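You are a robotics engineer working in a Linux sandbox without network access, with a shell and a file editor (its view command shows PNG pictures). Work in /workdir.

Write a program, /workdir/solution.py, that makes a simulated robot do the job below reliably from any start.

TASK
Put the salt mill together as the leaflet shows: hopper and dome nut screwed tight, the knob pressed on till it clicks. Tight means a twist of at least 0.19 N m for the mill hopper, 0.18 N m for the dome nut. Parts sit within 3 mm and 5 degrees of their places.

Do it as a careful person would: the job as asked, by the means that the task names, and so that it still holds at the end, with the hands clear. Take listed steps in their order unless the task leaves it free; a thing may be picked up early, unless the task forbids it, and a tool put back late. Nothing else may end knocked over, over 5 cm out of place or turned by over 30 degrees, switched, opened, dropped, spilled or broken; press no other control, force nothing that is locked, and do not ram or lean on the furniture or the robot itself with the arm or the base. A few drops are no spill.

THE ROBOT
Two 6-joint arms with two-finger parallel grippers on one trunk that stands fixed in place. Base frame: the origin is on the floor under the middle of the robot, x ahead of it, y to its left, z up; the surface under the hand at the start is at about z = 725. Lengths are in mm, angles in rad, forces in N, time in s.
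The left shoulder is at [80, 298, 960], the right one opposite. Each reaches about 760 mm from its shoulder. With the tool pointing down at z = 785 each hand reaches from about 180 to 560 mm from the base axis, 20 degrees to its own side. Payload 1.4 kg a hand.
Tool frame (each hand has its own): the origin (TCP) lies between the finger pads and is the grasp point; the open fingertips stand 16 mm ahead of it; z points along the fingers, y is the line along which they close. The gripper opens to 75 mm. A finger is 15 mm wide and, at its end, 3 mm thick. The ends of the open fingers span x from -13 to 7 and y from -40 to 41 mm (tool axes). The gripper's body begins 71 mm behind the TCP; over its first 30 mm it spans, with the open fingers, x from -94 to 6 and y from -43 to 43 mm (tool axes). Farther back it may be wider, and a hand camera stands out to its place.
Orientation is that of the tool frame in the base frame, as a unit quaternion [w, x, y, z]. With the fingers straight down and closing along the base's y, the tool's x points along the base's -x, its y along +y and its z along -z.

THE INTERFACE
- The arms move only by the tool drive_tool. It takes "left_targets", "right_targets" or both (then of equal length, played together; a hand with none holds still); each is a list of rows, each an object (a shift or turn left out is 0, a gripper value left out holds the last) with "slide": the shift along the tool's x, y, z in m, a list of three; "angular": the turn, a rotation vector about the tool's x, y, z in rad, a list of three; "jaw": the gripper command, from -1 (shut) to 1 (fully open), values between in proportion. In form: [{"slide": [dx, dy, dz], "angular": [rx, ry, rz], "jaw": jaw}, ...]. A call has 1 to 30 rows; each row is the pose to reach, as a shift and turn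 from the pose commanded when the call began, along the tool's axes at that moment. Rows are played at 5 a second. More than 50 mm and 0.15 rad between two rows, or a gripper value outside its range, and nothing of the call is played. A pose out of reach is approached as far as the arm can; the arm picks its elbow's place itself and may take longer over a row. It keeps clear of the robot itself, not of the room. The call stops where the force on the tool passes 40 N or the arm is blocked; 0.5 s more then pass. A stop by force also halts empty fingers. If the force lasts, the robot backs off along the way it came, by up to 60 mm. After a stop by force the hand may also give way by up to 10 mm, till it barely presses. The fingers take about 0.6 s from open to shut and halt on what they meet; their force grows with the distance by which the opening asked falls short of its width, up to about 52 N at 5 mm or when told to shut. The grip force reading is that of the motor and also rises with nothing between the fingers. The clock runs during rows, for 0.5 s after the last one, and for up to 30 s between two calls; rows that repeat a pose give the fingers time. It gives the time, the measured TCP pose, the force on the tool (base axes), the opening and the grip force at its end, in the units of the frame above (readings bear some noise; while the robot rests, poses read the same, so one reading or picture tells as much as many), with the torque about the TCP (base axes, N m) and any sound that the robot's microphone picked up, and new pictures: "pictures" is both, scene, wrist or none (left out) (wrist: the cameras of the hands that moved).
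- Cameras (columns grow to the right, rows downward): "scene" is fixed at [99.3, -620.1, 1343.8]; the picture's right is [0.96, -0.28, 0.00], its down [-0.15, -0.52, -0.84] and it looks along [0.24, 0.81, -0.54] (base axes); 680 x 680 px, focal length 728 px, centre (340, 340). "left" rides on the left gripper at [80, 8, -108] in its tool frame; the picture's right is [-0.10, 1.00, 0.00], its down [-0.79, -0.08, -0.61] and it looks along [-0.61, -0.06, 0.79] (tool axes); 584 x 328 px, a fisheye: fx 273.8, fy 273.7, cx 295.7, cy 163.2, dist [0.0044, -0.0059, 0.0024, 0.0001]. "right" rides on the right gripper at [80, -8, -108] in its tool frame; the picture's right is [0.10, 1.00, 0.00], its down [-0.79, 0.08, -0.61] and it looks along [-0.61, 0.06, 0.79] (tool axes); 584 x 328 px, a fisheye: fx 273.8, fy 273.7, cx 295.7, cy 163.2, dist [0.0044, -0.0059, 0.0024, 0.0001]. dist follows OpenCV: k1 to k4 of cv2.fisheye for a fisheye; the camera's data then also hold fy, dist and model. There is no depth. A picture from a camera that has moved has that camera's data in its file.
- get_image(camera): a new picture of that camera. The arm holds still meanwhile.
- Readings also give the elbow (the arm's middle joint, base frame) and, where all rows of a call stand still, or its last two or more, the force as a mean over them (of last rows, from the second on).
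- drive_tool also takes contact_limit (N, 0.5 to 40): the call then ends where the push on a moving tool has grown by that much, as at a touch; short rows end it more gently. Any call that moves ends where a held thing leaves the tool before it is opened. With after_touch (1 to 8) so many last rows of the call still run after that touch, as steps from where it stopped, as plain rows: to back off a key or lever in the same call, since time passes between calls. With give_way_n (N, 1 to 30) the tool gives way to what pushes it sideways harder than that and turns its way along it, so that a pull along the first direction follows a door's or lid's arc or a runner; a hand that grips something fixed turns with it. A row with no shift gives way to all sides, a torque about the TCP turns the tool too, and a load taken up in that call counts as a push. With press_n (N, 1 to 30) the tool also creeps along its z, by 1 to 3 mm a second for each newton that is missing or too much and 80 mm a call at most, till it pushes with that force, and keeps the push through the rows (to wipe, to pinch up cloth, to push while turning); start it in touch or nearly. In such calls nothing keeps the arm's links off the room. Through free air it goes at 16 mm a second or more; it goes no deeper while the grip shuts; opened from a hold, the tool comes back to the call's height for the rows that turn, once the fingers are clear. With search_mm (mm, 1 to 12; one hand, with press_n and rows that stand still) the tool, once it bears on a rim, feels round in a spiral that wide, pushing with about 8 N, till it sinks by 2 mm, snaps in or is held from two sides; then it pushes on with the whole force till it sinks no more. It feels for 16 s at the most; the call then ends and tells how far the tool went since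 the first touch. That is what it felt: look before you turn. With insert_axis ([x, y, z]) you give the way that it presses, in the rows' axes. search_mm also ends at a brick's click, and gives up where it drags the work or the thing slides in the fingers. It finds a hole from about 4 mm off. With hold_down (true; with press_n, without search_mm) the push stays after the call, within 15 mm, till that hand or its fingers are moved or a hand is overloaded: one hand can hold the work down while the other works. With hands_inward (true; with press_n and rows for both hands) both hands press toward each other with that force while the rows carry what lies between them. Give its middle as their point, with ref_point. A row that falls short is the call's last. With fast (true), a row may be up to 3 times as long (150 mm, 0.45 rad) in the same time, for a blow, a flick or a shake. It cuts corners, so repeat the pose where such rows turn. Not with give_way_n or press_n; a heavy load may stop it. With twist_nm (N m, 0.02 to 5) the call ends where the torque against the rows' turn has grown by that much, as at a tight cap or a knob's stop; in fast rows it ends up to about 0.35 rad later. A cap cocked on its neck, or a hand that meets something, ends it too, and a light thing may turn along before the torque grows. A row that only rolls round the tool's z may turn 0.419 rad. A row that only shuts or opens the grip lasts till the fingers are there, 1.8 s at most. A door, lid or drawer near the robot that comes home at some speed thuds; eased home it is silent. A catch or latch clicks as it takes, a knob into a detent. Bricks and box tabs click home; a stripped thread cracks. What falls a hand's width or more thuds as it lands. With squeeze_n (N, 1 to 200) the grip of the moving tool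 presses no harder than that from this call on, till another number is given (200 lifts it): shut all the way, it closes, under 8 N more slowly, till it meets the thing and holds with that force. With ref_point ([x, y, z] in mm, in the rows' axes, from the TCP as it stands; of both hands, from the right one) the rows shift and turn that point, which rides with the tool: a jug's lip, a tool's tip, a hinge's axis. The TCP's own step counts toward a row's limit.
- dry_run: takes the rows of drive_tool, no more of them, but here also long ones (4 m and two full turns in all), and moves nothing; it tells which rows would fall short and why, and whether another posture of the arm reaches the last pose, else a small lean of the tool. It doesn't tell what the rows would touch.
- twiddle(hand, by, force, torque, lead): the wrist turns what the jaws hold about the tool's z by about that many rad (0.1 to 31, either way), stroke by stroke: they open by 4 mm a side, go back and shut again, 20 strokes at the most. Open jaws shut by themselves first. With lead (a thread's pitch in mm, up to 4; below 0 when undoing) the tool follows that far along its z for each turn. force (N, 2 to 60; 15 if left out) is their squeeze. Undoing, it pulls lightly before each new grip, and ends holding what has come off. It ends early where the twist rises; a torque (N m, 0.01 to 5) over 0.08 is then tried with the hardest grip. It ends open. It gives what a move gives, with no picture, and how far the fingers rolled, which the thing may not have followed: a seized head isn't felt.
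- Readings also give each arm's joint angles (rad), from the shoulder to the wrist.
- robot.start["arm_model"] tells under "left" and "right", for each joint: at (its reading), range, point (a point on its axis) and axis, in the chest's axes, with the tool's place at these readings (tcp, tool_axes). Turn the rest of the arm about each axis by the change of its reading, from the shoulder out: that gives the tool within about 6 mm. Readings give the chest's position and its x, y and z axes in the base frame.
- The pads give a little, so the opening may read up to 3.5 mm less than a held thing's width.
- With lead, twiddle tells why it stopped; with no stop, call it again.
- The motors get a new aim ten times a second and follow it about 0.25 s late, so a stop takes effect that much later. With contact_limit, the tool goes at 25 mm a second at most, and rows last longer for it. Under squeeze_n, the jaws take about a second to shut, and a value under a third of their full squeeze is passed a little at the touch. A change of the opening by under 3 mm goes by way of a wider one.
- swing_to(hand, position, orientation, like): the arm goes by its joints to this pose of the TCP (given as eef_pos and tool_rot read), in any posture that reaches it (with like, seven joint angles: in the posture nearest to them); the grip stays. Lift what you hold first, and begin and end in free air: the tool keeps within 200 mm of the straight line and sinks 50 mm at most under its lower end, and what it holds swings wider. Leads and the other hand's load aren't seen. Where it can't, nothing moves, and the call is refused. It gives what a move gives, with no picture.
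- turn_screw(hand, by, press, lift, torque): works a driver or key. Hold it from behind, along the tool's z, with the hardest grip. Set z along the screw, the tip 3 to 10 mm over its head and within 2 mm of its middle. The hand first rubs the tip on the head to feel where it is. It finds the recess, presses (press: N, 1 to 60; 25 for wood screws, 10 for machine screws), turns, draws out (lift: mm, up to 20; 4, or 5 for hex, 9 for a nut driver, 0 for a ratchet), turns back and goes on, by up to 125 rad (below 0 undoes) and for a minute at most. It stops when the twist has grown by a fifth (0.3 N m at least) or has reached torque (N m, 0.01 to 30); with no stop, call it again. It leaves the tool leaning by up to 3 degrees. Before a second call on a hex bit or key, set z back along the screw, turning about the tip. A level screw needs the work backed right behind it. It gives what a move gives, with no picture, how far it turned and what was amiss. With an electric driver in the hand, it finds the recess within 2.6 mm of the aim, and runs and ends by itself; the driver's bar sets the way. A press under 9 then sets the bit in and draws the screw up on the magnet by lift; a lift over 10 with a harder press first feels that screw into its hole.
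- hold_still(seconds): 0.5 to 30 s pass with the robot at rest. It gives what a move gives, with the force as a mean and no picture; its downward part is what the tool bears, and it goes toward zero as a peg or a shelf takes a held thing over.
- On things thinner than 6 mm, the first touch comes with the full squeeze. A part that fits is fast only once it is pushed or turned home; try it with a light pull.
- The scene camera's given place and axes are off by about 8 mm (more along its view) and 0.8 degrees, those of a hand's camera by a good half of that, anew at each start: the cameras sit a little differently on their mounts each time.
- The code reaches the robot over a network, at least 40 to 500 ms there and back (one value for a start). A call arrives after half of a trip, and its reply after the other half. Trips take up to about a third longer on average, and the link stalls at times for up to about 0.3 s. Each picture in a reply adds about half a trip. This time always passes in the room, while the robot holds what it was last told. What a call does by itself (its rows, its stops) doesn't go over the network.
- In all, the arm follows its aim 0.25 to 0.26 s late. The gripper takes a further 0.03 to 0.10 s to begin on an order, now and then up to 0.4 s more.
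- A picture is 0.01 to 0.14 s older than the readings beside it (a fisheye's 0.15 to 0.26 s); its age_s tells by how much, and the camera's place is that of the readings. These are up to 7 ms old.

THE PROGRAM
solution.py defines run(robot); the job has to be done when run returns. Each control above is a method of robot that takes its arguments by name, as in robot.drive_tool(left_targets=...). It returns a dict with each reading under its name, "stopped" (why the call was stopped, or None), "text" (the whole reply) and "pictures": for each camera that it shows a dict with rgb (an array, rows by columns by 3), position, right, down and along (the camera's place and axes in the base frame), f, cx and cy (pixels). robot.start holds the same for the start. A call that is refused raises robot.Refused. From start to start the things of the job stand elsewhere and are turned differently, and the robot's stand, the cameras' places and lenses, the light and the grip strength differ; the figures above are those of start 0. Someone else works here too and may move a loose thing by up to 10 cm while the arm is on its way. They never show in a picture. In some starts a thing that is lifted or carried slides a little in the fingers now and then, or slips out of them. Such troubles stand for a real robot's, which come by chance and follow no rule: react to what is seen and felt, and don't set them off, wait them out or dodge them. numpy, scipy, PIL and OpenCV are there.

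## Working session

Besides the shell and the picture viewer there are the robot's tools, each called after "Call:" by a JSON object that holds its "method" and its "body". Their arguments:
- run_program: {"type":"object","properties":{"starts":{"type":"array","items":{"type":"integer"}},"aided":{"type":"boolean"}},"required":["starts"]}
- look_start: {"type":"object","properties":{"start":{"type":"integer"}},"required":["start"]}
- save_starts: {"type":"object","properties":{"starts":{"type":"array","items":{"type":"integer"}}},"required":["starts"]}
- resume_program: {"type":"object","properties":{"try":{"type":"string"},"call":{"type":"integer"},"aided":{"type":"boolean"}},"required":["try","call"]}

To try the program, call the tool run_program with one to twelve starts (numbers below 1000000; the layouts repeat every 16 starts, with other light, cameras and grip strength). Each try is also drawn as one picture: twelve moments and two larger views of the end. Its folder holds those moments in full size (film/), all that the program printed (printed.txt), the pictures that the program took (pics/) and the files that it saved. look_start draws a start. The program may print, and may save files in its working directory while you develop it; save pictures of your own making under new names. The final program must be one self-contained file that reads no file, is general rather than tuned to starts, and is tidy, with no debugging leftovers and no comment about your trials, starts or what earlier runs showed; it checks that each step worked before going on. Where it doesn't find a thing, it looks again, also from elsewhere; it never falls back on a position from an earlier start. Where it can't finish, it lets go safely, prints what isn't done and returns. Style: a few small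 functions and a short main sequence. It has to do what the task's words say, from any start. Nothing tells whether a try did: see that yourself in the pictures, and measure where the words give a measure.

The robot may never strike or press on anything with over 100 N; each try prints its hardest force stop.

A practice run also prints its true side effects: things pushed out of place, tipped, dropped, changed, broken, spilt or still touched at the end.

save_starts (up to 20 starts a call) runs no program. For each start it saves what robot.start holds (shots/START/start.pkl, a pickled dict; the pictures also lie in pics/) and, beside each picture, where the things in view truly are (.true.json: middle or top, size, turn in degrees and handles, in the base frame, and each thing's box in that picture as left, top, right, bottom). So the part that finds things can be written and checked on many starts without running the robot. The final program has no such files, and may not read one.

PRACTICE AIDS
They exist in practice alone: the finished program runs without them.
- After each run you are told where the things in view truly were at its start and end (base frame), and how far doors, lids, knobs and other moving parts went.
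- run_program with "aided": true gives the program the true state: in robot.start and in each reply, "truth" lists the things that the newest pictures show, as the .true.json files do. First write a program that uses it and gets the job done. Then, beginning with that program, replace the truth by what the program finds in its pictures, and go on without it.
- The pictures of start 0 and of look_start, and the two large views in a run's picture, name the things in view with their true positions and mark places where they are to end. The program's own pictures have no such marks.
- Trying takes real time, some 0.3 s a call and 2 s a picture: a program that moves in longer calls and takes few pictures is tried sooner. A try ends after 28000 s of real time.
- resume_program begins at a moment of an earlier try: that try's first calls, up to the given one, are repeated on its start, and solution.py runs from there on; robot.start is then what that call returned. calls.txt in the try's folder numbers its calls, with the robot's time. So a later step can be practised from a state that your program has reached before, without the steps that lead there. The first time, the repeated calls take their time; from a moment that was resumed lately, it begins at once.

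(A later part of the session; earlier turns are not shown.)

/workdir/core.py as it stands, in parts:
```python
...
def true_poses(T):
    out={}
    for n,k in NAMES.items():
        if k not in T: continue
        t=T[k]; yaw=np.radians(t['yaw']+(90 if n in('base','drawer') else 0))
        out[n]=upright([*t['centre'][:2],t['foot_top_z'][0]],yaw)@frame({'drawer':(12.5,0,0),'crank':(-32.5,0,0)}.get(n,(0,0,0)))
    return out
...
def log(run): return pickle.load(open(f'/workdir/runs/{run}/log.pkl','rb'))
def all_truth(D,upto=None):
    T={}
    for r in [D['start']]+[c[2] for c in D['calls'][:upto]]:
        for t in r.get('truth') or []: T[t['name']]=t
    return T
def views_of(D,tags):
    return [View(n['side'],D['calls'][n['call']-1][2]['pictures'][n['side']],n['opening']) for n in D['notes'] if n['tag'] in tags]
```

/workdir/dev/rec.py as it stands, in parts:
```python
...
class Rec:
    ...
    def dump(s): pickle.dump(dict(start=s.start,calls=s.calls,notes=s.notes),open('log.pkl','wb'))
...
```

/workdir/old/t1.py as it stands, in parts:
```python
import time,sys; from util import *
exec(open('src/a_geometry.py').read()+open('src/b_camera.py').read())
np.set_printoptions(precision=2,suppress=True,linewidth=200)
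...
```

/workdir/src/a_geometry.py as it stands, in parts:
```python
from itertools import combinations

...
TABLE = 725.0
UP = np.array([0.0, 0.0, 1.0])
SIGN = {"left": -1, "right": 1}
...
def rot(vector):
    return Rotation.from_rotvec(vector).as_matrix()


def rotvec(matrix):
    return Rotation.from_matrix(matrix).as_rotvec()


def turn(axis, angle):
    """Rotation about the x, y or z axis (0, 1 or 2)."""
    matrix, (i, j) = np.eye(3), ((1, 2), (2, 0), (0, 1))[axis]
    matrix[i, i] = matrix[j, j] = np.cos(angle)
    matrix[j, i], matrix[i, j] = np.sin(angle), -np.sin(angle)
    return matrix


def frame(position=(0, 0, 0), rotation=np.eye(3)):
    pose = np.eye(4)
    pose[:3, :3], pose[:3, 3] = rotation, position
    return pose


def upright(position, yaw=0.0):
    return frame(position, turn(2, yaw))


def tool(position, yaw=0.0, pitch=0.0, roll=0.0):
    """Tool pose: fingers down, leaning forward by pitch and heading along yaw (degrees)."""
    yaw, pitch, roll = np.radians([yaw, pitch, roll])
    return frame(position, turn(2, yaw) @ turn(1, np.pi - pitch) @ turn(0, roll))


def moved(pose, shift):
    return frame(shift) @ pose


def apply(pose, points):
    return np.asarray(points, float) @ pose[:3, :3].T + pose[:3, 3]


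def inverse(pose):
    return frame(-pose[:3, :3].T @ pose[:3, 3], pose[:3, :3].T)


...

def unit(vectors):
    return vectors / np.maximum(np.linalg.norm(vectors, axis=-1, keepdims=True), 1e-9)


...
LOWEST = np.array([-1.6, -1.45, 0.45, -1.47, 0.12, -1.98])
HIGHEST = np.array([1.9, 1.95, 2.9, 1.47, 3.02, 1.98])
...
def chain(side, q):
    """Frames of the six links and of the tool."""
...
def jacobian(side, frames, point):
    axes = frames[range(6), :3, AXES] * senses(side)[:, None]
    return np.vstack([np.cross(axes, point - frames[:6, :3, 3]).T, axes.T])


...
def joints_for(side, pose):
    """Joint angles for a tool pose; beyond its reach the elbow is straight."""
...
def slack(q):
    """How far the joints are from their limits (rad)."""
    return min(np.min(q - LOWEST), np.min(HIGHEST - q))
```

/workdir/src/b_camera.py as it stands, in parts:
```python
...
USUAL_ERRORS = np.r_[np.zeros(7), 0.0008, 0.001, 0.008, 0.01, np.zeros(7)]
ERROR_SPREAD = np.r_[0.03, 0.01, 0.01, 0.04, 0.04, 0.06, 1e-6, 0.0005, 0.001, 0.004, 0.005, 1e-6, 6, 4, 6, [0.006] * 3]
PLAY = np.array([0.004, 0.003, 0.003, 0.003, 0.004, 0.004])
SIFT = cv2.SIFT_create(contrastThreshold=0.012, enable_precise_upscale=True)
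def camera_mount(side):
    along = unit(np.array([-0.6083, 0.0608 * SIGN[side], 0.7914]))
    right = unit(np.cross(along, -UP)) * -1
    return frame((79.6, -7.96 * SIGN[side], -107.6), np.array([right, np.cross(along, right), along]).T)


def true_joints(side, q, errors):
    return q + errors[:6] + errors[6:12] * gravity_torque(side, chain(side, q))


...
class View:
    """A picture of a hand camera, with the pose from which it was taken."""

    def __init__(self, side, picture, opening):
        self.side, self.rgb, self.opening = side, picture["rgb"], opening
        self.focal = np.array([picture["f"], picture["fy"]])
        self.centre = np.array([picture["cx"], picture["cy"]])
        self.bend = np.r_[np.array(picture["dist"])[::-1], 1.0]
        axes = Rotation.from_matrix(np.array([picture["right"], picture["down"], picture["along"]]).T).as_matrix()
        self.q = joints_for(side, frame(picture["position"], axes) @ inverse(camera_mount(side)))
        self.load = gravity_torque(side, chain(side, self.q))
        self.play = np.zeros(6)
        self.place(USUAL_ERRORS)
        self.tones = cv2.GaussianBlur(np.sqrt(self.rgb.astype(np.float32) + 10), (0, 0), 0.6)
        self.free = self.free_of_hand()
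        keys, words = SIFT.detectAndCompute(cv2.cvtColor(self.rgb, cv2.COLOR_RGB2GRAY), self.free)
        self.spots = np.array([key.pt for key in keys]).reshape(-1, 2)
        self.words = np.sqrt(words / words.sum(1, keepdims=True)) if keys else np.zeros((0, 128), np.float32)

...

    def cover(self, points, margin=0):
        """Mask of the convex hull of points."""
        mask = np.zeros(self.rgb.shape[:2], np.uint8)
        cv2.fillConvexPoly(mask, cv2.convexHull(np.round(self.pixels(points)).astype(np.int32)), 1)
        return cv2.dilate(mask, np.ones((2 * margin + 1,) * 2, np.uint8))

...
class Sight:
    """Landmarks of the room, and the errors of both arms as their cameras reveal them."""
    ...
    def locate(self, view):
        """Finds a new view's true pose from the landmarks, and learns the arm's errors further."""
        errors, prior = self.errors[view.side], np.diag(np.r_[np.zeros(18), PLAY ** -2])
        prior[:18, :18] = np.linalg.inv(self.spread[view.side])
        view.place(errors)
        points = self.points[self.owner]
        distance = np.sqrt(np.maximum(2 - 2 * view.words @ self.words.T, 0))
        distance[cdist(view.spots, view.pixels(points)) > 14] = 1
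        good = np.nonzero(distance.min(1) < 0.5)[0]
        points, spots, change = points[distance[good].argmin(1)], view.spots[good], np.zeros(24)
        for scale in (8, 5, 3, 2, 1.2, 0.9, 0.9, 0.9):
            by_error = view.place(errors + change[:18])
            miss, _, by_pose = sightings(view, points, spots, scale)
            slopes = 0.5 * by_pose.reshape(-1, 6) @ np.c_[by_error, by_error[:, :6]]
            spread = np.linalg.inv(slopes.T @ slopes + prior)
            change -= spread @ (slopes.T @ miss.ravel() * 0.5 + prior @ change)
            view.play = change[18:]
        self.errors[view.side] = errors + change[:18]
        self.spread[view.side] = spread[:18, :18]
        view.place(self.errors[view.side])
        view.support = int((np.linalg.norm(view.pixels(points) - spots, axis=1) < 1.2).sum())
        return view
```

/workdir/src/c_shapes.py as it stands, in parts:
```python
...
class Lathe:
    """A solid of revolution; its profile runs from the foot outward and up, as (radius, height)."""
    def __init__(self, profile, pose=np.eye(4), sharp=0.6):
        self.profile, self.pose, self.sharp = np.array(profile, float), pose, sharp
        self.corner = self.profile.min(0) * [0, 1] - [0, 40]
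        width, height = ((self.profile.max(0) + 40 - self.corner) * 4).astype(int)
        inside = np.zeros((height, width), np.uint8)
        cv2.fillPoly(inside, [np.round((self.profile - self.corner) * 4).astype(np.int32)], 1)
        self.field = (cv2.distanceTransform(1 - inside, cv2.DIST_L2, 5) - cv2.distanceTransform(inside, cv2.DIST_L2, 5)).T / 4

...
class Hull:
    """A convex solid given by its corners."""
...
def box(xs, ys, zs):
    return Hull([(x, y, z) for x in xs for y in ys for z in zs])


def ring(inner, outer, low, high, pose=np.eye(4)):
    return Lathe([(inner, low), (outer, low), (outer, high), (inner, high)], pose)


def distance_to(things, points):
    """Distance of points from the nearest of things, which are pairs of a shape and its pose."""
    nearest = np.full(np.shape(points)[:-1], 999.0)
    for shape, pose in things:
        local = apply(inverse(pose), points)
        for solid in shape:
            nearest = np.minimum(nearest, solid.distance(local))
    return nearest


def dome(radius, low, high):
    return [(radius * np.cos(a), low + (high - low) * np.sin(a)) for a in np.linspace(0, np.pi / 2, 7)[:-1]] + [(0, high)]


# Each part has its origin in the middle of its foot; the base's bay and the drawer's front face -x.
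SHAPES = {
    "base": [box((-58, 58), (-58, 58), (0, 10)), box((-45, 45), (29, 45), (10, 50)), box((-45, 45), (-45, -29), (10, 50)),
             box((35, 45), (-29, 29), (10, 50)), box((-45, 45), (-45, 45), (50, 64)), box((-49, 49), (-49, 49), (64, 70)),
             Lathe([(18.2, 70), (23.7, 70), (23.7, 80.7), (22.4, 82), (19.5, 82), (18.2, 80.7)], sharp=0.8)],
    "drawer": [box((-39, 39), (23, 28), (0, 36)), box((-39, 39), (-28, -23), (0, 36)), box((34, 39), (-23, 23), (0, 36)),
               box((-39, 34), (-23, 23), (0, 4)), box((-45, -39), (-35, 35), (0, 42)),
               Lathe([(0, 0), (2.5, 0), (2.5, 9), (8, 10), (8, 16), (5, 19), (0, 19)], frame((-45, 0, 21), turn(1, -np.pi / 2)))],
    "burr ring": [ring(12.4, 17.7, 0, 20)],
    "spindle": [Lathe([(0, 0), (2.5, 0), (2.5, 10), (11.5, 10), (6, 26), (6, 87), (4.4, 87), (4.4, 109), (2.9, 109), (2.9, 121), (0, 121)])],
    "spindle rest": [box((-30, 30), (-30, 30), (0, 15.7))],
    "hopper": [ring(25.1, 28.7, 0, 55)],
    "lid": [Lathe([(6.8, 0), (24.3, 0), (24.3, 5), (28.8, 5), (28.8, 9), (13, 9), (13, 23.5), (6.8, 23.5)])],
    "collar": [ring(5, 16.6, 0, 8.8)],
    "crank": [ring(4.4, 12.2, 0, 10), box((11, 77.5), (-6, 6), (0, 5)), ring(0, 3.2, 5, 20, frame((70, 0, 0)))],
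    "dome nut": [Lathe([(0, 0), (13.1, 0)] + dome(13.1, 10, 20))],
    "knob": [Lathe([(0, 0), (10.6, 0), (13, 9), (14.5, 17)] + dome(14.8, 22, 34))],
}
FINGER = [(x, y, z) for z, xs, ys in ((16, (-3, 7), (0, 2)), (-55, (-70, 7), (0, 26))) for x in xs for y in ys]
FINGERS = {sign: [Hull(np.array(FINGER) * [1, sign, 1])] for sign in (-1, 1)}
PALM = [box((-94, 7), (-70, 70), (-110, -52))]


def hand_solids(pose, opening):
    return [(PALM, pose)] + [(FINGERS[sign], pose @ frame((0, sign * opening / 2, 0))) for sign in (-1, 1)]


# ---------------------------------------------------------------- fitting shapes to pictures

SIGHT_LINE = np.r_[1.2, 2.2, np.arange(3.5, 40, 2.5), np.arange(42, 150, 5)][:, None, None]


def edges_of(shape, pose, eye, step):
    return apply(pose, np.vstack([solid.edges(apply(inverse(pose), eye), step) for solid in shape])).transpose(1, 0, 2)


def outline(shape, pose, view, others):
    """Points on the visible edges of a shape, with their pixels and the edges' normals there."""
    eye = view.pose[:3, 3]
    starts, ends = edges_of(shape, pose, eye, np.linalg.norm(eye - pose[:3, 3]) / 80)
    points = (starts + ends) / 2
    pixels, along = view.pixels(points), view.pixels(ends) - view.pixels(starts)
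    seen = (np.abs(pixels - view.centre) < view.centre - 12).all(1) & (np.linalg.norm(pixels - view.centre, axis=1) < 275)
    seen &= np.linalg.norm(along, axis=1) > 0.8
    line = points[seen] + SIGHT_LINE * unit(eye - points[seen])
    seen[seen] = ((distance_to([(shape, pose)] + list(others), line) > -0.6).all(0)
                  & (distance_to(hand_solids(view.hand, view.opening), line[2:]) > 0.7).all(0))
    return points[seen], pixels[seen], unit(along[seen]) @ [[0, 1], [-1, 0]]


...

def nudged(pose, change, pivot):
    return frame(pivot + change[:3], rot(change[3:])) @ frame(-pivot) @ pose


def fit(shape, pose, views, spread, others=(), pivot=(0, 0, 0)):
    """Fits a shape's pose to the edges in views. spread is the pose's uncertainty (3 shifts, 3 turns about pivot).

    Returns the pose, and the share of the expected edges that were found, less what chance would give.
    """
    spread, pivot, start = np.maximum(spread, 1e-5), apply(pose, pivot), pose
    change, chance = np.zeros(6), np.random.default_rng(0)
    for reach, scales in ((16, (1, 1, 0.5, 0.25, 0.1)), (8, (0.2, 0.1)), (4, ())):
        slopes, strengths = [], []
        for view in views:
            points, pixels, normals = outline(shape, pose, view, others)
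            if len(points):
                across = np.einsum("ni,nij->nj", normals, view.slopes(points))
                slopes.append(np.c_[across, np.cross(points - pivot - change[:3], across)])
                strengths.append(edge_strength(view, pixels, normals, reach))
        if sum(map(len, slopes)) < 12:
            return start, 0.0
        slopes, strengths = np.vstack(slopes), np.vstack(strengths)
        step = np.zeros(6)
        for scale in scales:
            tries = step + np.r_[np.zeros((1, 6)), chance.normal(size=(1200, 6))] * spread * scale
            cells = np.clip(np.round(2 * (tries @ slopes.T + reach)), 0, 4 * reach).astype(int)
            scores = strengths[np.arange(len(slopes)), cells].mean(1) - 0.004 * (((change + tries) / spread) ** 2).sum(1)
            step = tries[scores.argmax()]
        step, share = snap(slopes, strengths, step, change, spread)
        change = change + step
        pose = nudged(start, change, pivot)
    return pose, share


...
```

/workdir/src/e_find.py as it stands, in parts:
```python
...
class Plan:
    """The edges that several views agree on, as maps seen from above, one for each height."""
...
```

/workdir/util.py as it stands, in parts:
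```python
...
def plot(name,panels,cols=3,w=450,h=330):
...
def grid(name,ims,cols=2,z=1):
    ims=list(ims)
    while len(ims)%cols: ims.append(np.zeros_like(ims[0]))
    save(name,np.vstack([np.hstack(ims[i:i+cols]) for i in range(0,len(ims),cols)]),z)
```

```bash
cd /workdir; python3 - <<'EOF'
s=open('src/c_shapes.py').read()
a=s.index('def distance_to(things'); b=s.index('# ---------------------------------------------------------------- fitting')
s=s[:a]+'''def dome(radius, low, high):
    return [(radius * np.cos(a), low + (high - low) * np.sin(a)) for a in np.linspace(0, np.pi / 2, 7)[:-1]] + [(0, high)]


class Shape:
    """Several solids. tint is the log of red and of blue over green, compared with the table's."""

    def __init__(self, *solids, tint=None):
        self.solids, self.tint = solids, tint
        corners = np.vstack([solid.corners for solid in solids])
        self.low, self.high = corners.min(0), corners.max(0)
        self.middle, self.half = (self.low + self.high) / 2, (self.high - self.low) / 2
        scattered = np.random.default_rng(0).uniform(self.low, self.high, (3000, 3))
        self.inside = scattered[self.distance(scattered, 1) < -0.5][:120]

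    def distance(self, points, reach):
        nearest = (np.abs(points - self.middle) - self.half).max(-1)
        near = nearest < reach
        if near.any():
            nearest[near] = np.min([solid.distance(points[near]) for solid in self.solids], 0)
        return nearest


def distance_to(things, points, reach=1):
    """Distance of points from the nearest of things (pairs of shape and pose); it is exact within reach."""
    nearest = np.full(np.shape(points)[:-1], 999.0)
    for shape, pose in things:
        nearest = np.minimum(nearest, shape.distance(apply(inverse(pose), points), reach))
    return nearest


# Each part has its origin in the middle of its foot; the base's bay and the drawer's front face -x.
SHAPES = {
    "base": Shape(box((-58, 58), (-58, 58), (0, 10)), box((-45, 45), (29, 45), (10, 50)), box((-45, 45), (-45, -29), (10, 50)),
                  box((35, 45), (-29, 29), (10, 50)), box((-45, 45), (-45, 45), (50, 64)), box((-49, 49), (-49, 49), (64, 70)),
                  Lathe([(18.2, 70), (23.7, 70), (23.7, 80.7), (22.4, 82), (19.5, 82), (18.2, 80.7)], sharp=0.8)),
    "hopper": Shape(ring(25.1, 28.7, 0, 55), tint=(0.39, -0.35)),
    "drawer": Shape(box((-39, 39), (23, 28), (0, 36)), box((-39, 39), (-28, -23), (0, 36)), box((34, 39), (-23, 23), (0, 36)),
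                    box((-39, 34), (-23, 23), (0, 4)), box((-45, -39), (-35, 35), (0, 42)),
                    Lathe([(0, 0), (2.5, 0), (2.5, 9), (8, 10), (8, 16), (5, 19), (0, 19)], frame((-45, 0, 21), turn(1, -np.pi / 2)))),
    "lid": Shape(Lathe([(6.8, 0), (24.3, 0), (24.3, 5), (28.8, 5), (28.8, 9), (13, 9), (13, 23.5), (6.8, 23.5)]), tint=(-0.26, 0.35)),
    "burr ring": Shape(ring(12.4, 17.7, 0, 19.5), tint=(-0.18, 0.24)),
    "collar": Shape(ring(5, 16.6, 0, 9), tint=(0.66, 0.32)),
    "crank": Shape(ring(4.4, 12.2, 0, 10), box((11, 77.5), (-6, 6), (0, 5)), ring(0, 3.2, 5, 20, frame((70, 0, 0))), tint=(-0.21, 0.39)),
    "spindle rest": Shape(box((-30, 30), (-30, 30), (0, 15.5)), tint=(-0.08, 0.05)),
    "spindle": Shape(Lathe([(0, 0), (2.5, 0), (2.5, 10), (11.5, 10), (6, 26), (6, 87), (4.4, 87), (4.4, 109), (2.9, 109), (2.9, 121), (0, 121)])),
    "dome nut": Shape(Lathe([(0, 0), (13.1, 0)] + dome(13.1, 10, 20)), tint=(0.02, -0.45)),
    "knob": Shape(Lathe([(0, 0), (10.6, 0), (13, 9), (14.5, 17)] + dome(14.8, 22, 34)), tint=(-0.07, 0.0)),
}
FINGER = [(x, y, z) for z, xs, ys in ((16, (-3, 7), (0, 2)), (-55, (-70, 7), (0, 26))) for x in xs for y in ys]
FINGERS = {sign: Shape(Hull(np.array(FINGER) * [1, sign, 1])) for sign in (-1, 1)}
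PALM = Shape(box((-94, 7), (-70, 70), (-110, -52)), box((-75, -13), (-31, 31), (-195, -110)))


def hand_shapes(pose, opening):
    return [(PALM, pose)] + [(FINGERS[sign], pose @ frame((0, sign * opening / 2, 0))) for sign in (-1, 1)]


'''+s[b:]
s=s.replace('''        self.corner = self.profile.min(0) * [0, 1] - [0, 40]
        width, height = ((self.profile.max(0) + 40 - self.corner) * 4).astype(int)''','''        (_, low), (radius, high) = self.profile.min(0), self.profile.max(0)
        self.corners = apply(pose, list(product((-radius, radius), (-radius, radius), (low, high))))
        self.corner = np.array([0, low - 40])
        width, height = ((self.profile.max(0) + 40 - self.corner) * 4).astype(int)''')
s=s.replace("return Hull([(x, y, z) for x in xs for y in ys for z in zs])","return Hull(list(product(xs, ys, zs)))")
s=s.replace("for solid in shape])).transpose","for solid in shape.solids])).transpose").replace('hand_solids','hand_shapes')
s=s.replace("np.linalg.norm(eye - pose[:3, 3]) / 80)","max(np.linalg.norm(eye - pose[:3, 3]) / 80, shape.half.min() / 6))")
s=s.replace('''def fit(shape, pose, views, spread, others=(), pivot=(0, 0, 0)):
    """Fits a shape's pose to the edges in views. spread is the pose's uncertainty (3 shifts, 3 turns about pivot).
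''','''def fit(shape, pose, views, spread, others=(), pivot=(0, 0, 0), axes=np.eye(3)):
    """Fits a shape's pose to the edges in views. spread is the pose's uncertainty: 3 shifts along axes, 3 turns about pivot.
''')
s=s.replace("slopes.append(np.c_[across, np.cross(points - pivot - change[:3], across)])","slopes.append(np.c_[across @ axes, np.cross(points - pivot - axes @ change[:3], across) @ axes])")
s=s.replace("pose = nudged(start, change, pivot)","pose = frame(pivot + axes @ change[:3], rot(axes @ change[3:])) @ moved(start, -pivot)")
s=s.replace('''def nudged(pose, change, pivot):
    return frame(pivot + change[:3], rot(change[3:])) @ frame(-pivot) @ pose


''','')
s=s.replace("    seen = (np.abs(pixels - view.centre) < view.centre - 12).all(1) & (np.linalg.norm(pixels - view.centre, axis=1) < 275)\n    seen &= np.linalg.norm(along, axis=1) > 0.8\n","    seen = view.shows(pixels) & (np.linalg.norm(along, axis=1) > 0.8)\n")
open('src/c_shapes.py','w').write(s)
s=open('src/a_geometry.py').read()
s=s.replace('import combinations','import combinations, product')
open('src/a_geometry.py','w').write(s)
s=open('src/b_camera.py').read()
s=s.replace('def __init__(self, side, picture, opening):','def __init__(self, side, picture, opening, lag):')
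s=s.replace("@ inverse(camera_mount(side)))\n","@ inverse(camera_mount(side))) + lag\n")
s=s.replace('''    def cover(self, points''','''    def shows(self, pixels):
        size = np.array(self.rgb.shape[1::-1])
        return (np.abs(pixels - size / 2) < size / 2 - 8).all(-1) & (np.linalg.norm(pixels - self.centre, axis=-1) < 275)

    def colour(self, points):
        """Median log of red and of blue over green at the points that are in view."""
        pixels = self.pixels(points)
        tones = self.tones[tuple(pixels[self.shows(pixels)].astype(int).T[::-1])]
        return np.median(2 * np.log(tones[:, ::2] / tones[:, 1:2]), 0) if len(tones) else np.zeros(2)

    def sees(self, points):
        """Which points are in the picture and clear of the hand."""
        pixels = self.pixels(points)
        seen = self.shows(pixels)
        seen[seen] = self.free[tuple(pixels[seen].astype(int).T[::-1])]
        return seen

    def cover(self, points''')
s=s.replace("PLAY = np.array([0.004, 0.003, 0.003, 0.003, 0.004, 0.004])","PLAY = np.array([0.0025, 0.002, 0.002, 0.0025, 0.003, 0.003])")
s=s.replace("""        distance = np.sqrt(np.maximum(2 - 2 * view.words @ self.words.T, 0))
        distance[cdist""","""        distance = np.sqrt(np.maximum(2 - 2 * view.words @ self.words.T, 0))
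        distance[cdist""")
open('src/b_camera.py','w').write(s)
s=open('core.py').read()
s=s.replace("n['opening'])","n['opening'],n.get('lag',-np.sign(n['aim']-n['q'])*BACKLASH))")
open('core.py','w').write(s)
EOF
cat > src/d_arm.py <<'EOF'


# ---------------------------------------------------------------- moving a soft arm

STIFFNESS = np.array([80.0, 80, 80, 40, 10, 10])
FRICTION = np.array([0.004, 0.022, 0.015, 0.0145, 0.0118, 0.0133])
BACKLASH = np.array([0.0027, 0.001, 0.0, 0.0005, 0.0023, 0.0015])


class Trouble(Exception):
    """A step did not go as planned; it may be tried again."""


def between(start, end, step, turn_step=0.08):
    """Poses on the straight way from start to end."""
    shift, spin = end[:3, 3] - start[:3, 3], rotvec(end[:3, :3] @ start[:3, :3].T)
    count = int(max(np.linalg.norm(shift) / step, np.linalg.norm(spin) / turn_step)) + 1
    return [frame(start[:3, 3] + t * shift, rot(t * spin) @ start[:3, :3]) for t in np.arange(1, count + 1) / count]


class Arm:
    """One arm. Poses are true ones; q are the motors' readings and aim is their command."""

    def __init__(self, robot, side):
        self.robot, self.side = robot, side
        self.errors, self.play, self.lag = USUAL_ERRORS, np.zeros(6), np.zeros(6)
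        self.q, self.held, self.grip = np.zeros(6), None, None
        self.read(robot.start)
        self.relax()

    def read(self, reply):
        rotation = Rotation.from_quat(np.roll(reply[f"{self.side}_tool_rot"], -1)).as_matrix()
        q = joints_for(self.side, frame(reply[f"{self.side}_eef_pos"], rotation))
        self.lag = np.clip(self.lag - (q - self.q), -BACKLASH, BACKLASH)
        self.play = self.play * np.exp(-4 * np.abs(q - self.q).max())
        self.q, self.opening, self.text = q, reply[f"{self.side}_grip_width"], reply["text"]

    def relax(self):
        """Commands the pose in which the arm stands, which ends any push and makes the command known."""
        self.aim = np.clip(self.q, LOWEST - 0.04, HIGHEST + 0.04)
        pose = chain(self.side, self.aim)[6]
        quaternion = np.roll(Rotation.from_matrix(pose[:3, :3]).as_quat(), 1)
        self.read(self.robot.swing_to(hand=self.side, position=pose[:3, 3].tolist(), orientation=quaternion.tolist()))

    @property
    def joints(self):
        return true_joints(self.side, self.q + self.lag, self.errors) + self.play

    @property
    def pose(self):
        return chain(self.side, self.joints)[6]

    def readings_at(self, pose):
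        joints = joints_for(self.side, pose)
        q = joints - (self.joints - self.q)
        return q + joints - self.play - true_joints(self.side, q + self.lag, self.errors)

    def lead(self, force=(0, 0, 0), torque=(0, 0, 0)):
        """By how much the command must lead the joints for the hand to exert a force (N) and torque (N m)."""
        frames = chain(self.side, self.joints)
        return jacobian(self.side, frames, frames[6, :3, 3]).T @ np.r_[np.array(force) / 1000, torque] / STIFFNESS

    def drive(self, aims, opening=None, **options):
        """Plays joint commands as rows."""
        jaw = {} if opening is None else {"jaw": float(np.clip(opening / 37.5 - 1, -1, 1))}
        aims = np.clip(aims, LOWEST - 0.04, HIGHEST + 0.04)
        for first in range(0, len(aims), 30):
            part, back = aims[first:first + 30], inverse(chain(self.side, self.aim)[6])
            steps = [back @ chain(self.side, aim)[6] for aim in part]
            rows = [{"slide": (step[:3, 3] / 1000).tolist(), "angular": rotvec(step[:3, :3]).tolist(), **jaw} for step in steps]
            reply = self.robot.drive_tool(**{f"{self.side}_targets": rows}, **options)
            self.read(reply)
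            self.aim = part[-1]
            if reply["stopped"]:
                self.relax()
                raise Trouble(reply["stopped"])

    def aims_for(self, poses):
        """Commands that lead each joint through poses by its friction."""
        aims, expected = [self.aim], self.q
        for q in map(self.readings_at, poses):
            way = np.sign(q - expected) * (np.abs(q - expected) > 0.002)
            kept = np.clip(aims[-1], expected - FRICTION, expected + FRICTION)
            aims.append(np.where(way, q + way * (FRICTION + BACKLASH) + np.abs(way) * self.lag, kept))
            expected = np.where(way, q, expected)
        return aims[1:]

    def smoothed(self, aims):
        """Puts in commands between those that are too far apart for a row."""
        rows = [self.aim]
        for aim in aims:
            step = inverse(chain(self.side, rows[-1])[6]) @ chain(self.side, aim)[6]
            count = int(max(np.linalg.norm(step[:3, 3]) / 44, np.linalg.norm(rotvec(step[:3, :3])) / 0.135)) + 1
            rows += list(np.linspace(rows[-1], aim, count + 1)[1:])
        return rows[1:]

    def follow(self, poses, opening=None, rest=1):
        aims = self.aims_for(poses)
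        self.drive(self.smoothed(aims + aims[-1:] * rest), opening)

    def go(self, pose, step=25, opening=None):
        self.follow(between(self.pose, pose, step), opening)

    def rise(self, height, step=10):
        self.go(moved(self.pose, height * UP), step)

    def jaws(self, opening, **options):
        self.drive([self.aim] * 2, opening, **options)

    def nudge(self, change):
        """Turns joints by a small change, pushing on where they stick."""
        way = np.sign(change) * (np.abs(change) > 0.001)
        least = way * (self.q + change) + 0.7 * FRICTION
        aim = np.where(way, way * np.maximum(way * (self.aim + change), least), self.aim)
        self.drive(self.smoothed([aim, aim]))

    def settle(self, goal, point=(0, 0, 0), tolerance=0.5, height=2.0, tries=10):
        """Brings a point of the hand to where the goal has it; the last millimetres are made by the wrist."""
        for _ in range(tries):
            frames = chain(self.side, self.joints)
            miss = apply(goal, point) - apply(frames[6], point)
            twist = rotvec(goal[:3, :3] @ frames[6, :3, :3].T)
            if np.hypot(*miss[:2]) < tolerance and abs(miss[2]) < height and np.abs(twist).max() < 0.025:
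                return
            weights = np.r_[1 / tolerance, 1 / tolerance, 1 / height, [50] * 3]
            slopes = jacobian(self.side, frames, apply(frames[6], point)) * weights[:, None]
            wanted, free = np.r_[miss, twist] * weights, [3, 4, 5]
            change = np.linalg.lstsq(slopes[:, free], wanted, rcond=None)[0]
            if np.abs(wanted - slopes[:, free] @ change).max() > 0.95:
                free, change = range(6), np.linalg.solve(slopes, wanted)
            self.nudge(np.eye(6)[:, free] @ change)

    def picture(self):
        return View(self.side, self.robot.get_image(camera=self.side)["pictures"][self.side], self.opening, self.lag)
EOF
cat > t2.py <<'EOF'
from core import *
for s in (0,6,9):
    D=log(f'009_start{s}'); V=views_of(D,('p1','p2'))
    for nm,vs in (('p1',V[:10]),('all',V)):
        t=time.time(); S=Sight(vs); print(s,nm,'%.1f'%(time.time()-t),(np.array([v.play for v in vs])*1000).std(0))
        for side in SIGN: print('  ',side,S.errors[side][:12]*1000,S.errors[side][12:15],S.errors[side][15:]*1000)
    pickle.dump((S,V),open(f'/tmp/cal{s}.pkl','wb'))
EOF
python3 t2.py
```

```text
0 p1 2.6 [0.92 1.42 0.86 1.09 1.47 1.79]
   left [  3.86   7.83   9.19  30.17   1.52 -60.76   0.     0.94   1.37   8.06  10.6   -0.  ] [-4.73 -0.85  2.76] [7.97 1.31 0.8 ]
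   right [13.72  6.26 11.74 21.17 46.87 99.07  0.    1.15  1.55  9.41 10.91 -0.  ] [ 3.07  2.56 -4.53] [1.61 4.09 0.24]
0 all 15.3 [1.22 0.96 0.99 1.04 1.06 1.26]
   left [  2.88  -1.38   2.46  37.74   3.29 -61.68   0.     0.83   0.92   8.08   9.77  -0.  ] [-3.8  -1.05  2.87] [ 5.5  -5.13  0.87]
   right [16.76 -1.55 -0.84 33.13 51.89 94.61  0.    0.98  1.31  8.2  11.47 -0.  ] [ 2.49  3.11 -3.04] [ 4.51 -3.22  0.05]
6 p1 2.3 [0.91 0.51 0.47 1.26 1.28 1.5 ]
   left [26.58  0.7  -1.51 21.07 12.5  25.76  0.    0.76  0.82  7.72 10.13  0.  ] [-6.08 -1.53  0.57] [-1.49 -6.22  0.11]
   right [-24.84   3.66   3.23  66.2  -11.31 -44.21   0.     0.8    1.21  10.64  10.05   0.  ] [-2.1   7.59  0.75] [ 3.63  0.06 -2.52]
6 all 12.4 [1.24 0.61 0.58 1.14 1.17 1.3 ]
   left [25.53 -6.47 -0.18 22.34 13.12 25.54  0.    0.86  0.9   7.74 10.05 -0.  ] [-6.32 -1.67  0.78] [-2.87 -8.45  0.14]
   right [-24.98   1.97   1.11  67.85  -8.6  -48.31   0.     0.59   1.22  11.34   9.64  -0.  ] [-2.07  7.37  0.62] [ 2.35 -1.02 -2.5 ]
9 p1 2.9 [0.75 0.88 0.81 1.03 1.39 1.16]
   left [ 42.56   4.8    4.46 -51.45  37.45  12.1    0.     0.8    1.04   6.29  10.1   -0.  ] [-7.33  2.2   1.41] [ 4.45 -6.6  -0.77]
   right [-17.62   9.6   -1.6   20.69  30.98 -19.03   0.     0.86   0.9    8.34  11.18  -0.  ] [ 10.93   1.58 -13.02] [ 4.87  4.83 -0.74]
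9 all 13.7 [1.16 0.74 0.81 1.51 1.44 1.15]
   left [ 42.28   5.01  -2.35 -40.58  39.11   9.93   0.     0.92   0.69   4.44  11.64  -0.  ] [-6.47  2.8   1.03] [ 3.58 -8.72 -0.91]
   right [-15.72   6.04  -2.5   22.84  27.47 -16.39   0.     0.72   0.87   7.43  12.75  -0.  ] [ 10.53   1.94 -12.23] [ 6.4   3.58 -0.81]
```

```bash
cd /workdir; python3 - <<'EOF'
s=open('src/d_arm.py').read()
a=s.index('def between('); b=s.index('class Arm:')
s=s[:a]+'''def between(start, end, step):
    """Poses on the straight way from start to end."""
    a, b = tool_angles(start), tool_angles(end)
    count = int(max(np.linalg.norm(end[:3, 3] - start[:3, 3]) / step, np.linalg.norm(b - a) / 5)) + 1
    return [tool(row[:3], *row[3:]) for row in np.linspace(np.r_[start[:3, 3], a], np.r_[end[:3, 3], b], count + 1)[1:]]


'''+s[b:]
s=s.replace('''    def lead(self, force=(0, 0, 0), torque=(0, 0, 0)):
        """By how much the command must lead the joints for the hand to exert a force (N) and torque (N m)."""
        frames = chain(self.side, self.joints)
''','''    def lead(self, q, force, torque=(0, 0, 0)):
        """By how much the command must lead the joints for the hand to exert a force (N) and torque (N m)."""
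        frames = chain(self.side, q + self.joints - self.q)
''')
s=s.replace('''    def follow(self, poses, opening=None, rest=1):
        aims = self.aims_for(poses)
        self.drive(self.smoothed(aims + aims[-1:] * rest), opening)
''','''    def follow(self, poses, opening=None, force=(0, 0, 0), rest=1):
        aims = [aim + self.lead(aim, force) for aim in self.aims_for(poses)]
        self.drive(self.smoothed(aims + aims[-1:] * rest), opening)
''')
s=s.replace("    def go(self, pose, step=25, opening=None):\n        self.follow(between(self.pose, pose, step), opening)","    def go(self, pose, step=25, **how):\n        self.follow(between(self.pose, pose, step), **how)")
open('src/d_arm.py','w').write(s)
s=open('src/a_geometry.py').read()
s=s.replace('''def moved(pose''','''def tool_angles(pose):
    return Rotation.from_matrix(pose[:3, :3] * [-1, 1, -1]).as_euler("ZYX", degrees=True) * [1, -1, -1]


def moved(pose''')
s=s.replace('''def unit(vectors''','''def tilt(pose):
    return np.arccos(np.clip(pose[2, 2], -1, 1))


def unit(vectors''')
open('src/a_geometry.py','w').write(s)
EOF
cat > src/f_bench.py <<'EOF'


# ---------------------------------------------------------------- the bench: where things are, and ways between them

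# What stands around the work, from the foot of the mill's base: leaflet, shelf, bottles and the neighbouring tables.
SURROUNDINGS = Shape(Hull([(x, y, z) for x, z in ((86, 0), (170, 212), (280, 0)) for y in (-265, 245)]),
                     box((105, 600), (-310, 900), (278, 700)), box((-117, 280), (303, 470), (0, 208)),
                     box((-190, 280), (370, 900), (0, 60)), box((-260, 400), (-800, -288), (-50, 16)),
                     box((-200, 400), (-800, -335), (0, 62)))
TRUNK = Shape(box((-150, 105), (-150, 150), (0, 1400)))
TABLE_LOW, TABLE_HIGH = np.array([-235, -280]), np.array([85, 300])
YAWS = {"base": range(-24, 25, 4), "drawer": range(0, 360, 6), "crank": range(0, 360, 5), "spindle rest": range(0, 90, 6)}
FIRST_LOOKS = ((330, 260, 990, -45, 20, 15), (340, 150, 985, 20, 35, 0), (330, 30, 975, 0, 12, 10),
               (320, 60, 1040, -25, 30, 10), (330, 170, 965, -5, -5, 0))
CLOSER_LOOKS = ((-170, 170, 900, 0, 0, 0), (-180, 30, 890, -15, 5, 10), (-70, 60, 910, -35, 25, 0),
                (-120, 120, 880, 25, 40, -10), (-50, 190, 920, -10, 22, 15), (-110, 180, 900, -70, 15, 0))

# Balls (x, y, z, radius) that fill a finger and the rest of the hand, in the tool's frame.
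FINGER_BALLS = np.array([(x, r, z, r) for z, r, xs in ((14.5, 1.7, (5.5, -2)), (6, 3, (4, -8)), (-4, 4, (3, -6, -15)),
                         (-18, 6, (1, -12, -25)), (-35, 9.5, (-2, -20, -40)), (-50, 13, (-6, -30, -55, -80))) for x in xs])
HAND_BALLS = np.array([(x, y, -75, 20) for x in (-14, -44, -74) for y in (-27, 0, 27)] + [(-88, 0, -94, 20)]
                      + [(-44, 0, z, 33) for z in (-110, -140, -170)] + [(x, 0, -123, 11) for x in (5, 30, 55)]
                      + [(90, y, -120, 19) for y in (-9, 9)])
LINK_BALLS = [(3, (x, 0, z), 37) for x, z in ((-80, 74), (-50, 74), (-60, 35), (0, 0))] + [
    (2, (-60, 0, z), 40) for z in (50, 100, 150, 200)] + [(2, (0, 0, 0), 55)]


def mirrored(side, x, y, z, yaw, pitch, roll, origin=(0, 0)):
    """A pose given for the left hand, for either hand."""
    sign = -SIGN[side]
    return tool((origin[0] + x, origin[1] + sign * y, z), sign * yaw, pitch, sign * roll)


def balls_of(side, joints, opening):
    """The arm as balls, the fingers' first."""
    frames = chain(side, joints)
    hand = np.vstack([(FINGER_BALLS + [0, opening / 2, 0, 0]) * [1, sign, 1, 1] for sign in (-1, 1)] + [HAND_BALLS])
    return np.vstack([np.c_[apply(frames[6], hand[:, :3]), hand[:, 3]]]
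                     + [np.r_[apply(frames[link], centre), radius] for link, centre, radius in LINK_BALLS])


class Bench:
    """What the robot knows of the table, and its ways of looking and moving there."""

    def __init__(self, robot):
        self.arms = {side: Arm(robot, side) for side in SIGN}
        self.poses, self.room = {}, [(TRUNK, np.eye(4))]
        self.sight = self.origin = None

    def things(self, *but):
        return [(SHAPES[name], pose) for name, pose in self.poses.items() if name not in but]

    def other(self, arm):
        return self.arms["left" if arm.side == "right" else "right"]

    def clearance(self, arm, poses, opening, things, other_arm=False, load=None):
        """The room that the arm has at each pose of the hand."""
        joints = np.clip([joints_for(arm.side, pose) for pose in poses], LOWEST - 0.1, HIGHEST + 0.1)
        balls = np.array([balls_of(arm.side, q, opening) for q in joints])
        room = distance_to(things + self.room, balls[..., :3], 80)
        body = slice(2 * len(FINGER_BALLS), None)
        room[:, body] = np.minimum(room[:, body], balls[:, body, 2] - TABLE)
        if other_arm:
            other = self.other(arm)
            theirs = balls_of(other.side, other.joints, other.opening)
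            room = np.minimum(room, (cdist(balls[..., :3].reshape(-1, 3), theirs[:, :3]) - theirs[:, 3] - 10).min(1).reshape(room.shape))
        room = (room - balls[..., 3]).min(1)
        if load is not None:
            carried = np.array([apply(chain(arm.side, q)[6], load) for q in joints])
            room = np.minimum(room, distance_to(things + self.room, carried, 40).min(1) - 2)
        return room

    def travel(self, arm, goal, opening=None):
        """Moves the hand to goal by the clearest of several ways up, over and down."""
        load = apply(arm.grip, SHAPES[arm.held].inside) if arm.held else None
        start, ways = arm.pose, []
        for rise, pull in product((0, 40, 90, 150), (0, 90)):
            top = max(start[2, 3], goal[2, 3]) + rise
            corners = [start] + [moved(pose, (-pull, 0, top - pose[2, 3])) for pose in (start, goal)] + [goal]
            for way in [corners] + [[start, goal]] * (rise + pull == 0):
                poses = [pose for a, b in zip(way, way[1:]) for pose in between(a, b, 28)]
                room = self.clearance(arm, poses, max(opening or 0, arm.opening), self.things(), True, load)
                strain = sum(max(0, -slack(joints_for(arm.side, pose))) for pose in poses)
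                ways.append(((np.maximum(28 - room, 0) ** 2).sum() + 3 * len(poses) + 300 * strain, room, poses))
        _, room, poses = min(ways, key=lambda way: way[0])
        if room.min() < min(-3, room[0] - 3):
            raise Trouble("no free way")
        slow_end = between(poses[-2], poses[-1], 10) if len(poses) > 1 else poses
        arm.follow(poses[:-1] + slow_end, opening, rest=2)

    def park(self, arm):
        goal = mirrored(arm.side, 300, 350, 1020, 0, 10, 0)
        if np.linalg.norm(goal - arm.pose) > 40:
            self.travel(arm, goal)

    def look(self, arm):
        view = self.sight.locate(arm.picture())
        arm.errors, arm.play = self.sight.errors[arm.side], view.play
        return view

    def pictures_from(self, looks, origin=(0, 0)):
        views = []
        for arm in self.arms.values():
            self.park(self.other(arm))
            for look in looks:
                self.travel(arm, mirrored(arm.side, *look, origin), 75)
                views.append(arm.picture())
        return views

    def calibrate(self, views):
        self.sight = Sight(views)
        for arm in self.arms.values():
            arm.errors = self.sight.errors[arm.side]

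    def survey(self):
        """Calibrates both arms by sight, and finds the base and then all other things."""
        views = self.pictures_from(FIRST_LOOKS)
        self.calibrate(views)
        if not self.find("base", Plan(views, (300, -200), (720, 300))):
            raise Trouble("the base was not found")
        self.origin = self.poses["base"][:2, 3]
        self.room.append((SURROUNDINGS, frame((*self.origin, TABLE))))
        views += self.pictures_from(CLOSER_LOOKS, self.origin)
        self.calibrate(views)
        plan, self.poses = Plan(views, self.origin + TABLE_LOW, self.origin + TABLE_HIGH), {}
        for name in SHAPES:
            self.find(name, plan)

    def find(self, name, plan):
        """Seeks a thing in a plan of the table, by its edges and its colour."""
        shape, others, found = SHAPES[name], self.things(name), []
        if name == "spindle":
            candidates = [(0.5, moved(self.poses["spindle rest"], 6 * UP))]
        else:
            candidates = [(score, pose) for score, pose in plan.candidates(shape, [upright((0, 0, 0), yaw) for yaw in np.radians(YAWS.get(name, [0]))], 8)
                          if distance_to(others, apply(pose, shape.inside), -99).min() > 0]
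        for score, pose in candidates[:3]:
            if found and score < 0.6 * candidates[0][0]:
                break
            points = apply(pose, shape.inside)
            views = sorted(plan.views, key=lambda view: -view.sees(points).mean() / np.linalg.norm(view.pose[:3, 3] - pose[:3, 3]))[:6]
            pose, quality = fit(shape, pose, views, np.r_[2, 2, 1.5, 0, 0, 0.04 * (name in YAWS)], others)
            found.append((quality + score / 2 - plan.discolour(shape, pose, views), pose))
        score, pose = max(found, key=lambda pair: pair[0], default=(0, None))
        if score > 0.45:
            self.poses[name] = pose
        return score > 0.45

    def measure(self, name, views, shift=3.0, turn=0.05, height=1.5, lean=0.0):
        """Corrects the pose of a thing from views; tells if it is there."""
        spread = np.r_[shift, shift, height, lean, lean, turn * (name in YAWS)]
        pose, quality = fit(SHAPES[name], self.poses[name], views, spread, self.things(name) + self.loads())
        if quality > 0.2:
            self.poses[name] = pose
        return quality > 0.2

    def loads(self):
        return [(SHAPES[arm.held], arm.pose @ arm.grip) for arm in self.arms.values() if arm.held]

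    def measure_grip(self, arm, views, shift=1.5, lean=0.03):
        """Corrects the pose of the held part in the hand; tells if it is there."""
        shape, hand = SHAPES[arm.held], views[0].hand
        spread = np.r_[shift, 0.7, shift, 0.008, lean, 0.03 * (arm.held in YAWS)]
        axes = turn(2, np.radians(tool_angles(hand)[0]))
        pivot = apply(inverse(arm.grip), (0, 0, 10))
        pose, quality = fit(shape, hand @ arm.grip, views, spread, self.things(), pivot, axes)
        if quality > 0.15:
            arm.grip = inverse(hand) @ pose
        return quality > 0.15
EOF
cat >> src/e_find.py <<'EOF'

    def discolour(self, shape, pose, views):
        """A penalty for a colour that is not the shape's."""
        if shape.tint is None:
            return 0
        table = np.dstack([self.grid, np.full(self.grid.shape[:2], TABLE)])[::12, ::12].reshape(-1, 3)
        tints = [view.colour(apply(pose, shape.inside)) - view.colour(table[view.sees(table)]) for view in views]
        return max(0, np.linalg.norm(np.median(tints, 0) - shape.tint) - 0.2)
EOF
cat > t2.py <<'EOF'
from core import *
import core
F=fit
def fit2(*a,**k):
    p,q=F(*a,**k); print('%.2f'%q,end=' '); return p,q
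core.fit=fit2
for s in (0,6,9):
    S,V=pickle.load(open(f'/tmp/cal{s}.pkl','rb')); T=true_poses(all_truth(log(f'009_start{s}')))
    b=Bench.__new__(Bench); b.poses={}; t=time.time()
    b.find('base',Plan(V[:10],(300,-200),(720,300))); o=b.poses['base'][:2,3]; print(o,time.time()-t)
    plan=Plan(V,o+TABLE_LOW,o+TABLE_HIGH); b.poses={}
    for n in SHAPES:
        t=time.time(); ok=b.find(n,plan); print(n,ok and (b.poses[n]-T[n])[:3,3],'%.1fs'%(time.time()-t))
    pickle.dump(b.poses,open(f'/tmp/poses{s}.pkl','wb'))
EOF
python3 t2.py
```

```text
0.61 [437.7   56.04] 3.477604866027832
0.53 base [-12.4    0.78  -1.31] 4.1s
0.70 hopper [-12.75  -0.01  -0.98] 0.6s
0.70 drawer [-12.82   0.83  -0.85] 4.8s
0.77 lid [-13.22   0.88  -2.59] 0.8s
0.80 burr ring [-13.04   0.18  -2.03] 0.2s
0.79 collar [-13.38   0.48   0.04] 0.2s
0.66 0.31 crank [-12.74   2.32  -0.52] 2.2s
0.79 spindle rest [-13.22   0.57  -1.89] 0.5s
0.60 spindle [-12.34   0.91  -1.44] 0.3s
0.67 dome nut [-12.88   0.72   0.16] 0.1s
0.75 knob [-11.86   0.69  -1.98] 0.2s
0.68 [587.08  -6.77] 2.8566856384277344
0.54 base [-13.19 -11.81  -0.15] 2.7s
0.65 hopper [-15.51  -8.56  -0.58] 0.5s
0.68 drawer [-10.39  -9.06  -0.34] 3.5s
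0.74 lid [-15.82 -11.2   -1.1 ] 0.6s
0.81 burr ring [-11.23 -13.54  -2.47] 0.2s
0.83 collar [-17.41  -7.61  -0.79] 0.2s
0.60 0.37 0.32 crank [-13.44  -8.06  -0.08] 2.1s
0.79 spindle rest [ -9.78 -12.56  -2.35] 0.5s
0.57 spindle [ -9.48 -12.55  -1.48] 0.3s
0.66 dome nut [-17.97 -10.1   -0.78] 0.1s
0.66 0.26 knob [-18.17  -9.32   0.66] 0.4s
0.61 [500.44  93.68] 2.364253282546997
0.55 base [  0.25 -11.44  -5.86] 2.6s
0.60 hopper [ 3.81 -8.91 -5.74] 0.5s
0.61 drawer [-0.34 -7.42 -3.46] 3.5s
0.78 lid [-3.61 -9.49 -5.38] 0.6s
0.78 0.26 burr ring [  1.97 -12.55  -8.7 ] 0.4s
0.85 0.31 0.27 collar [ -5.88 -13.3   -7.67] 0.5s
0.62 0.29 0.30 crank [ -6.11 -11.61  -4.51] 2.2s
0.67 0.18 0.24 spindle rest [  4.41 -11.4   -8.12] 1.2s
0.61 spindle [  5.94 -11.21  -7.8 ] 0.3s
0.69 dome nut [-2.75 -7.54 -2.64] 0.1s
0.63 0.22 knob [-3.69 -6.98 -0.92] 0.3s
```

```bash
cd /workdir; cat > t2.py <<'EOF'
from core import *
pan=[]
for s in (0,6,9):
    S,V=pickle.load(open(f'/tmp/cal{s}.pkl','rb')); G=pickle.load(open(f'/tmp/poses{s}.pkl','rb')); o=G['base'][:2,3]
    F=np.array([p[:3,3] for n,p in G.items() if n!='spindle']); c=np.linalg.lstsq(np.c_[F[:,:2]-o,np.ones(len(F))],F[:,2]-725,rcond=None)[0]; print(c*[1000,1000,1],F[:,2]-725-np.c_[F[:,:2]-o,np.ones(len(F))]@c)
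    P=S.points[np.unique(S.owner)]; m=(np.abs(P[:,2]-725)<25)&(P[:,0]>o[0]-260)&(P[:,0]<o[0]+300)&(np.abs(P[:,1]-o[1])<500)
    pan+=[('xz',[(P[m,0],P[m,2],0),(F[:,0],F[:,2],0)]),('yz',[(P[m,1],P[m,2],0),(F[:,1],F[:,2],0)]),('xy',[(P[m,1],P[m,0],0),(F[:,1],F[:,0],0)])]
plot('a',pan,3,460,300)
EOF
python3 t2.py
```

```text
[-10.34  -2.5   -2.  ] [ 0.7  -0.27 -0.   -0.8  -0.5  -0.26  0.63  0.01  0.49  0.01]
[-7.23 -1.29 -1.42] [ 1.27 -0.21  0.34 -0.08 -0.52 -0.94  0.23 -0.53 -0.26  0.71]
[-27.97  -4.09  -6.94] [ 1.08 -0.29 -0.52 -0.81 -0.23 -0.56  0.5   0.19  0.21  0.44]
```

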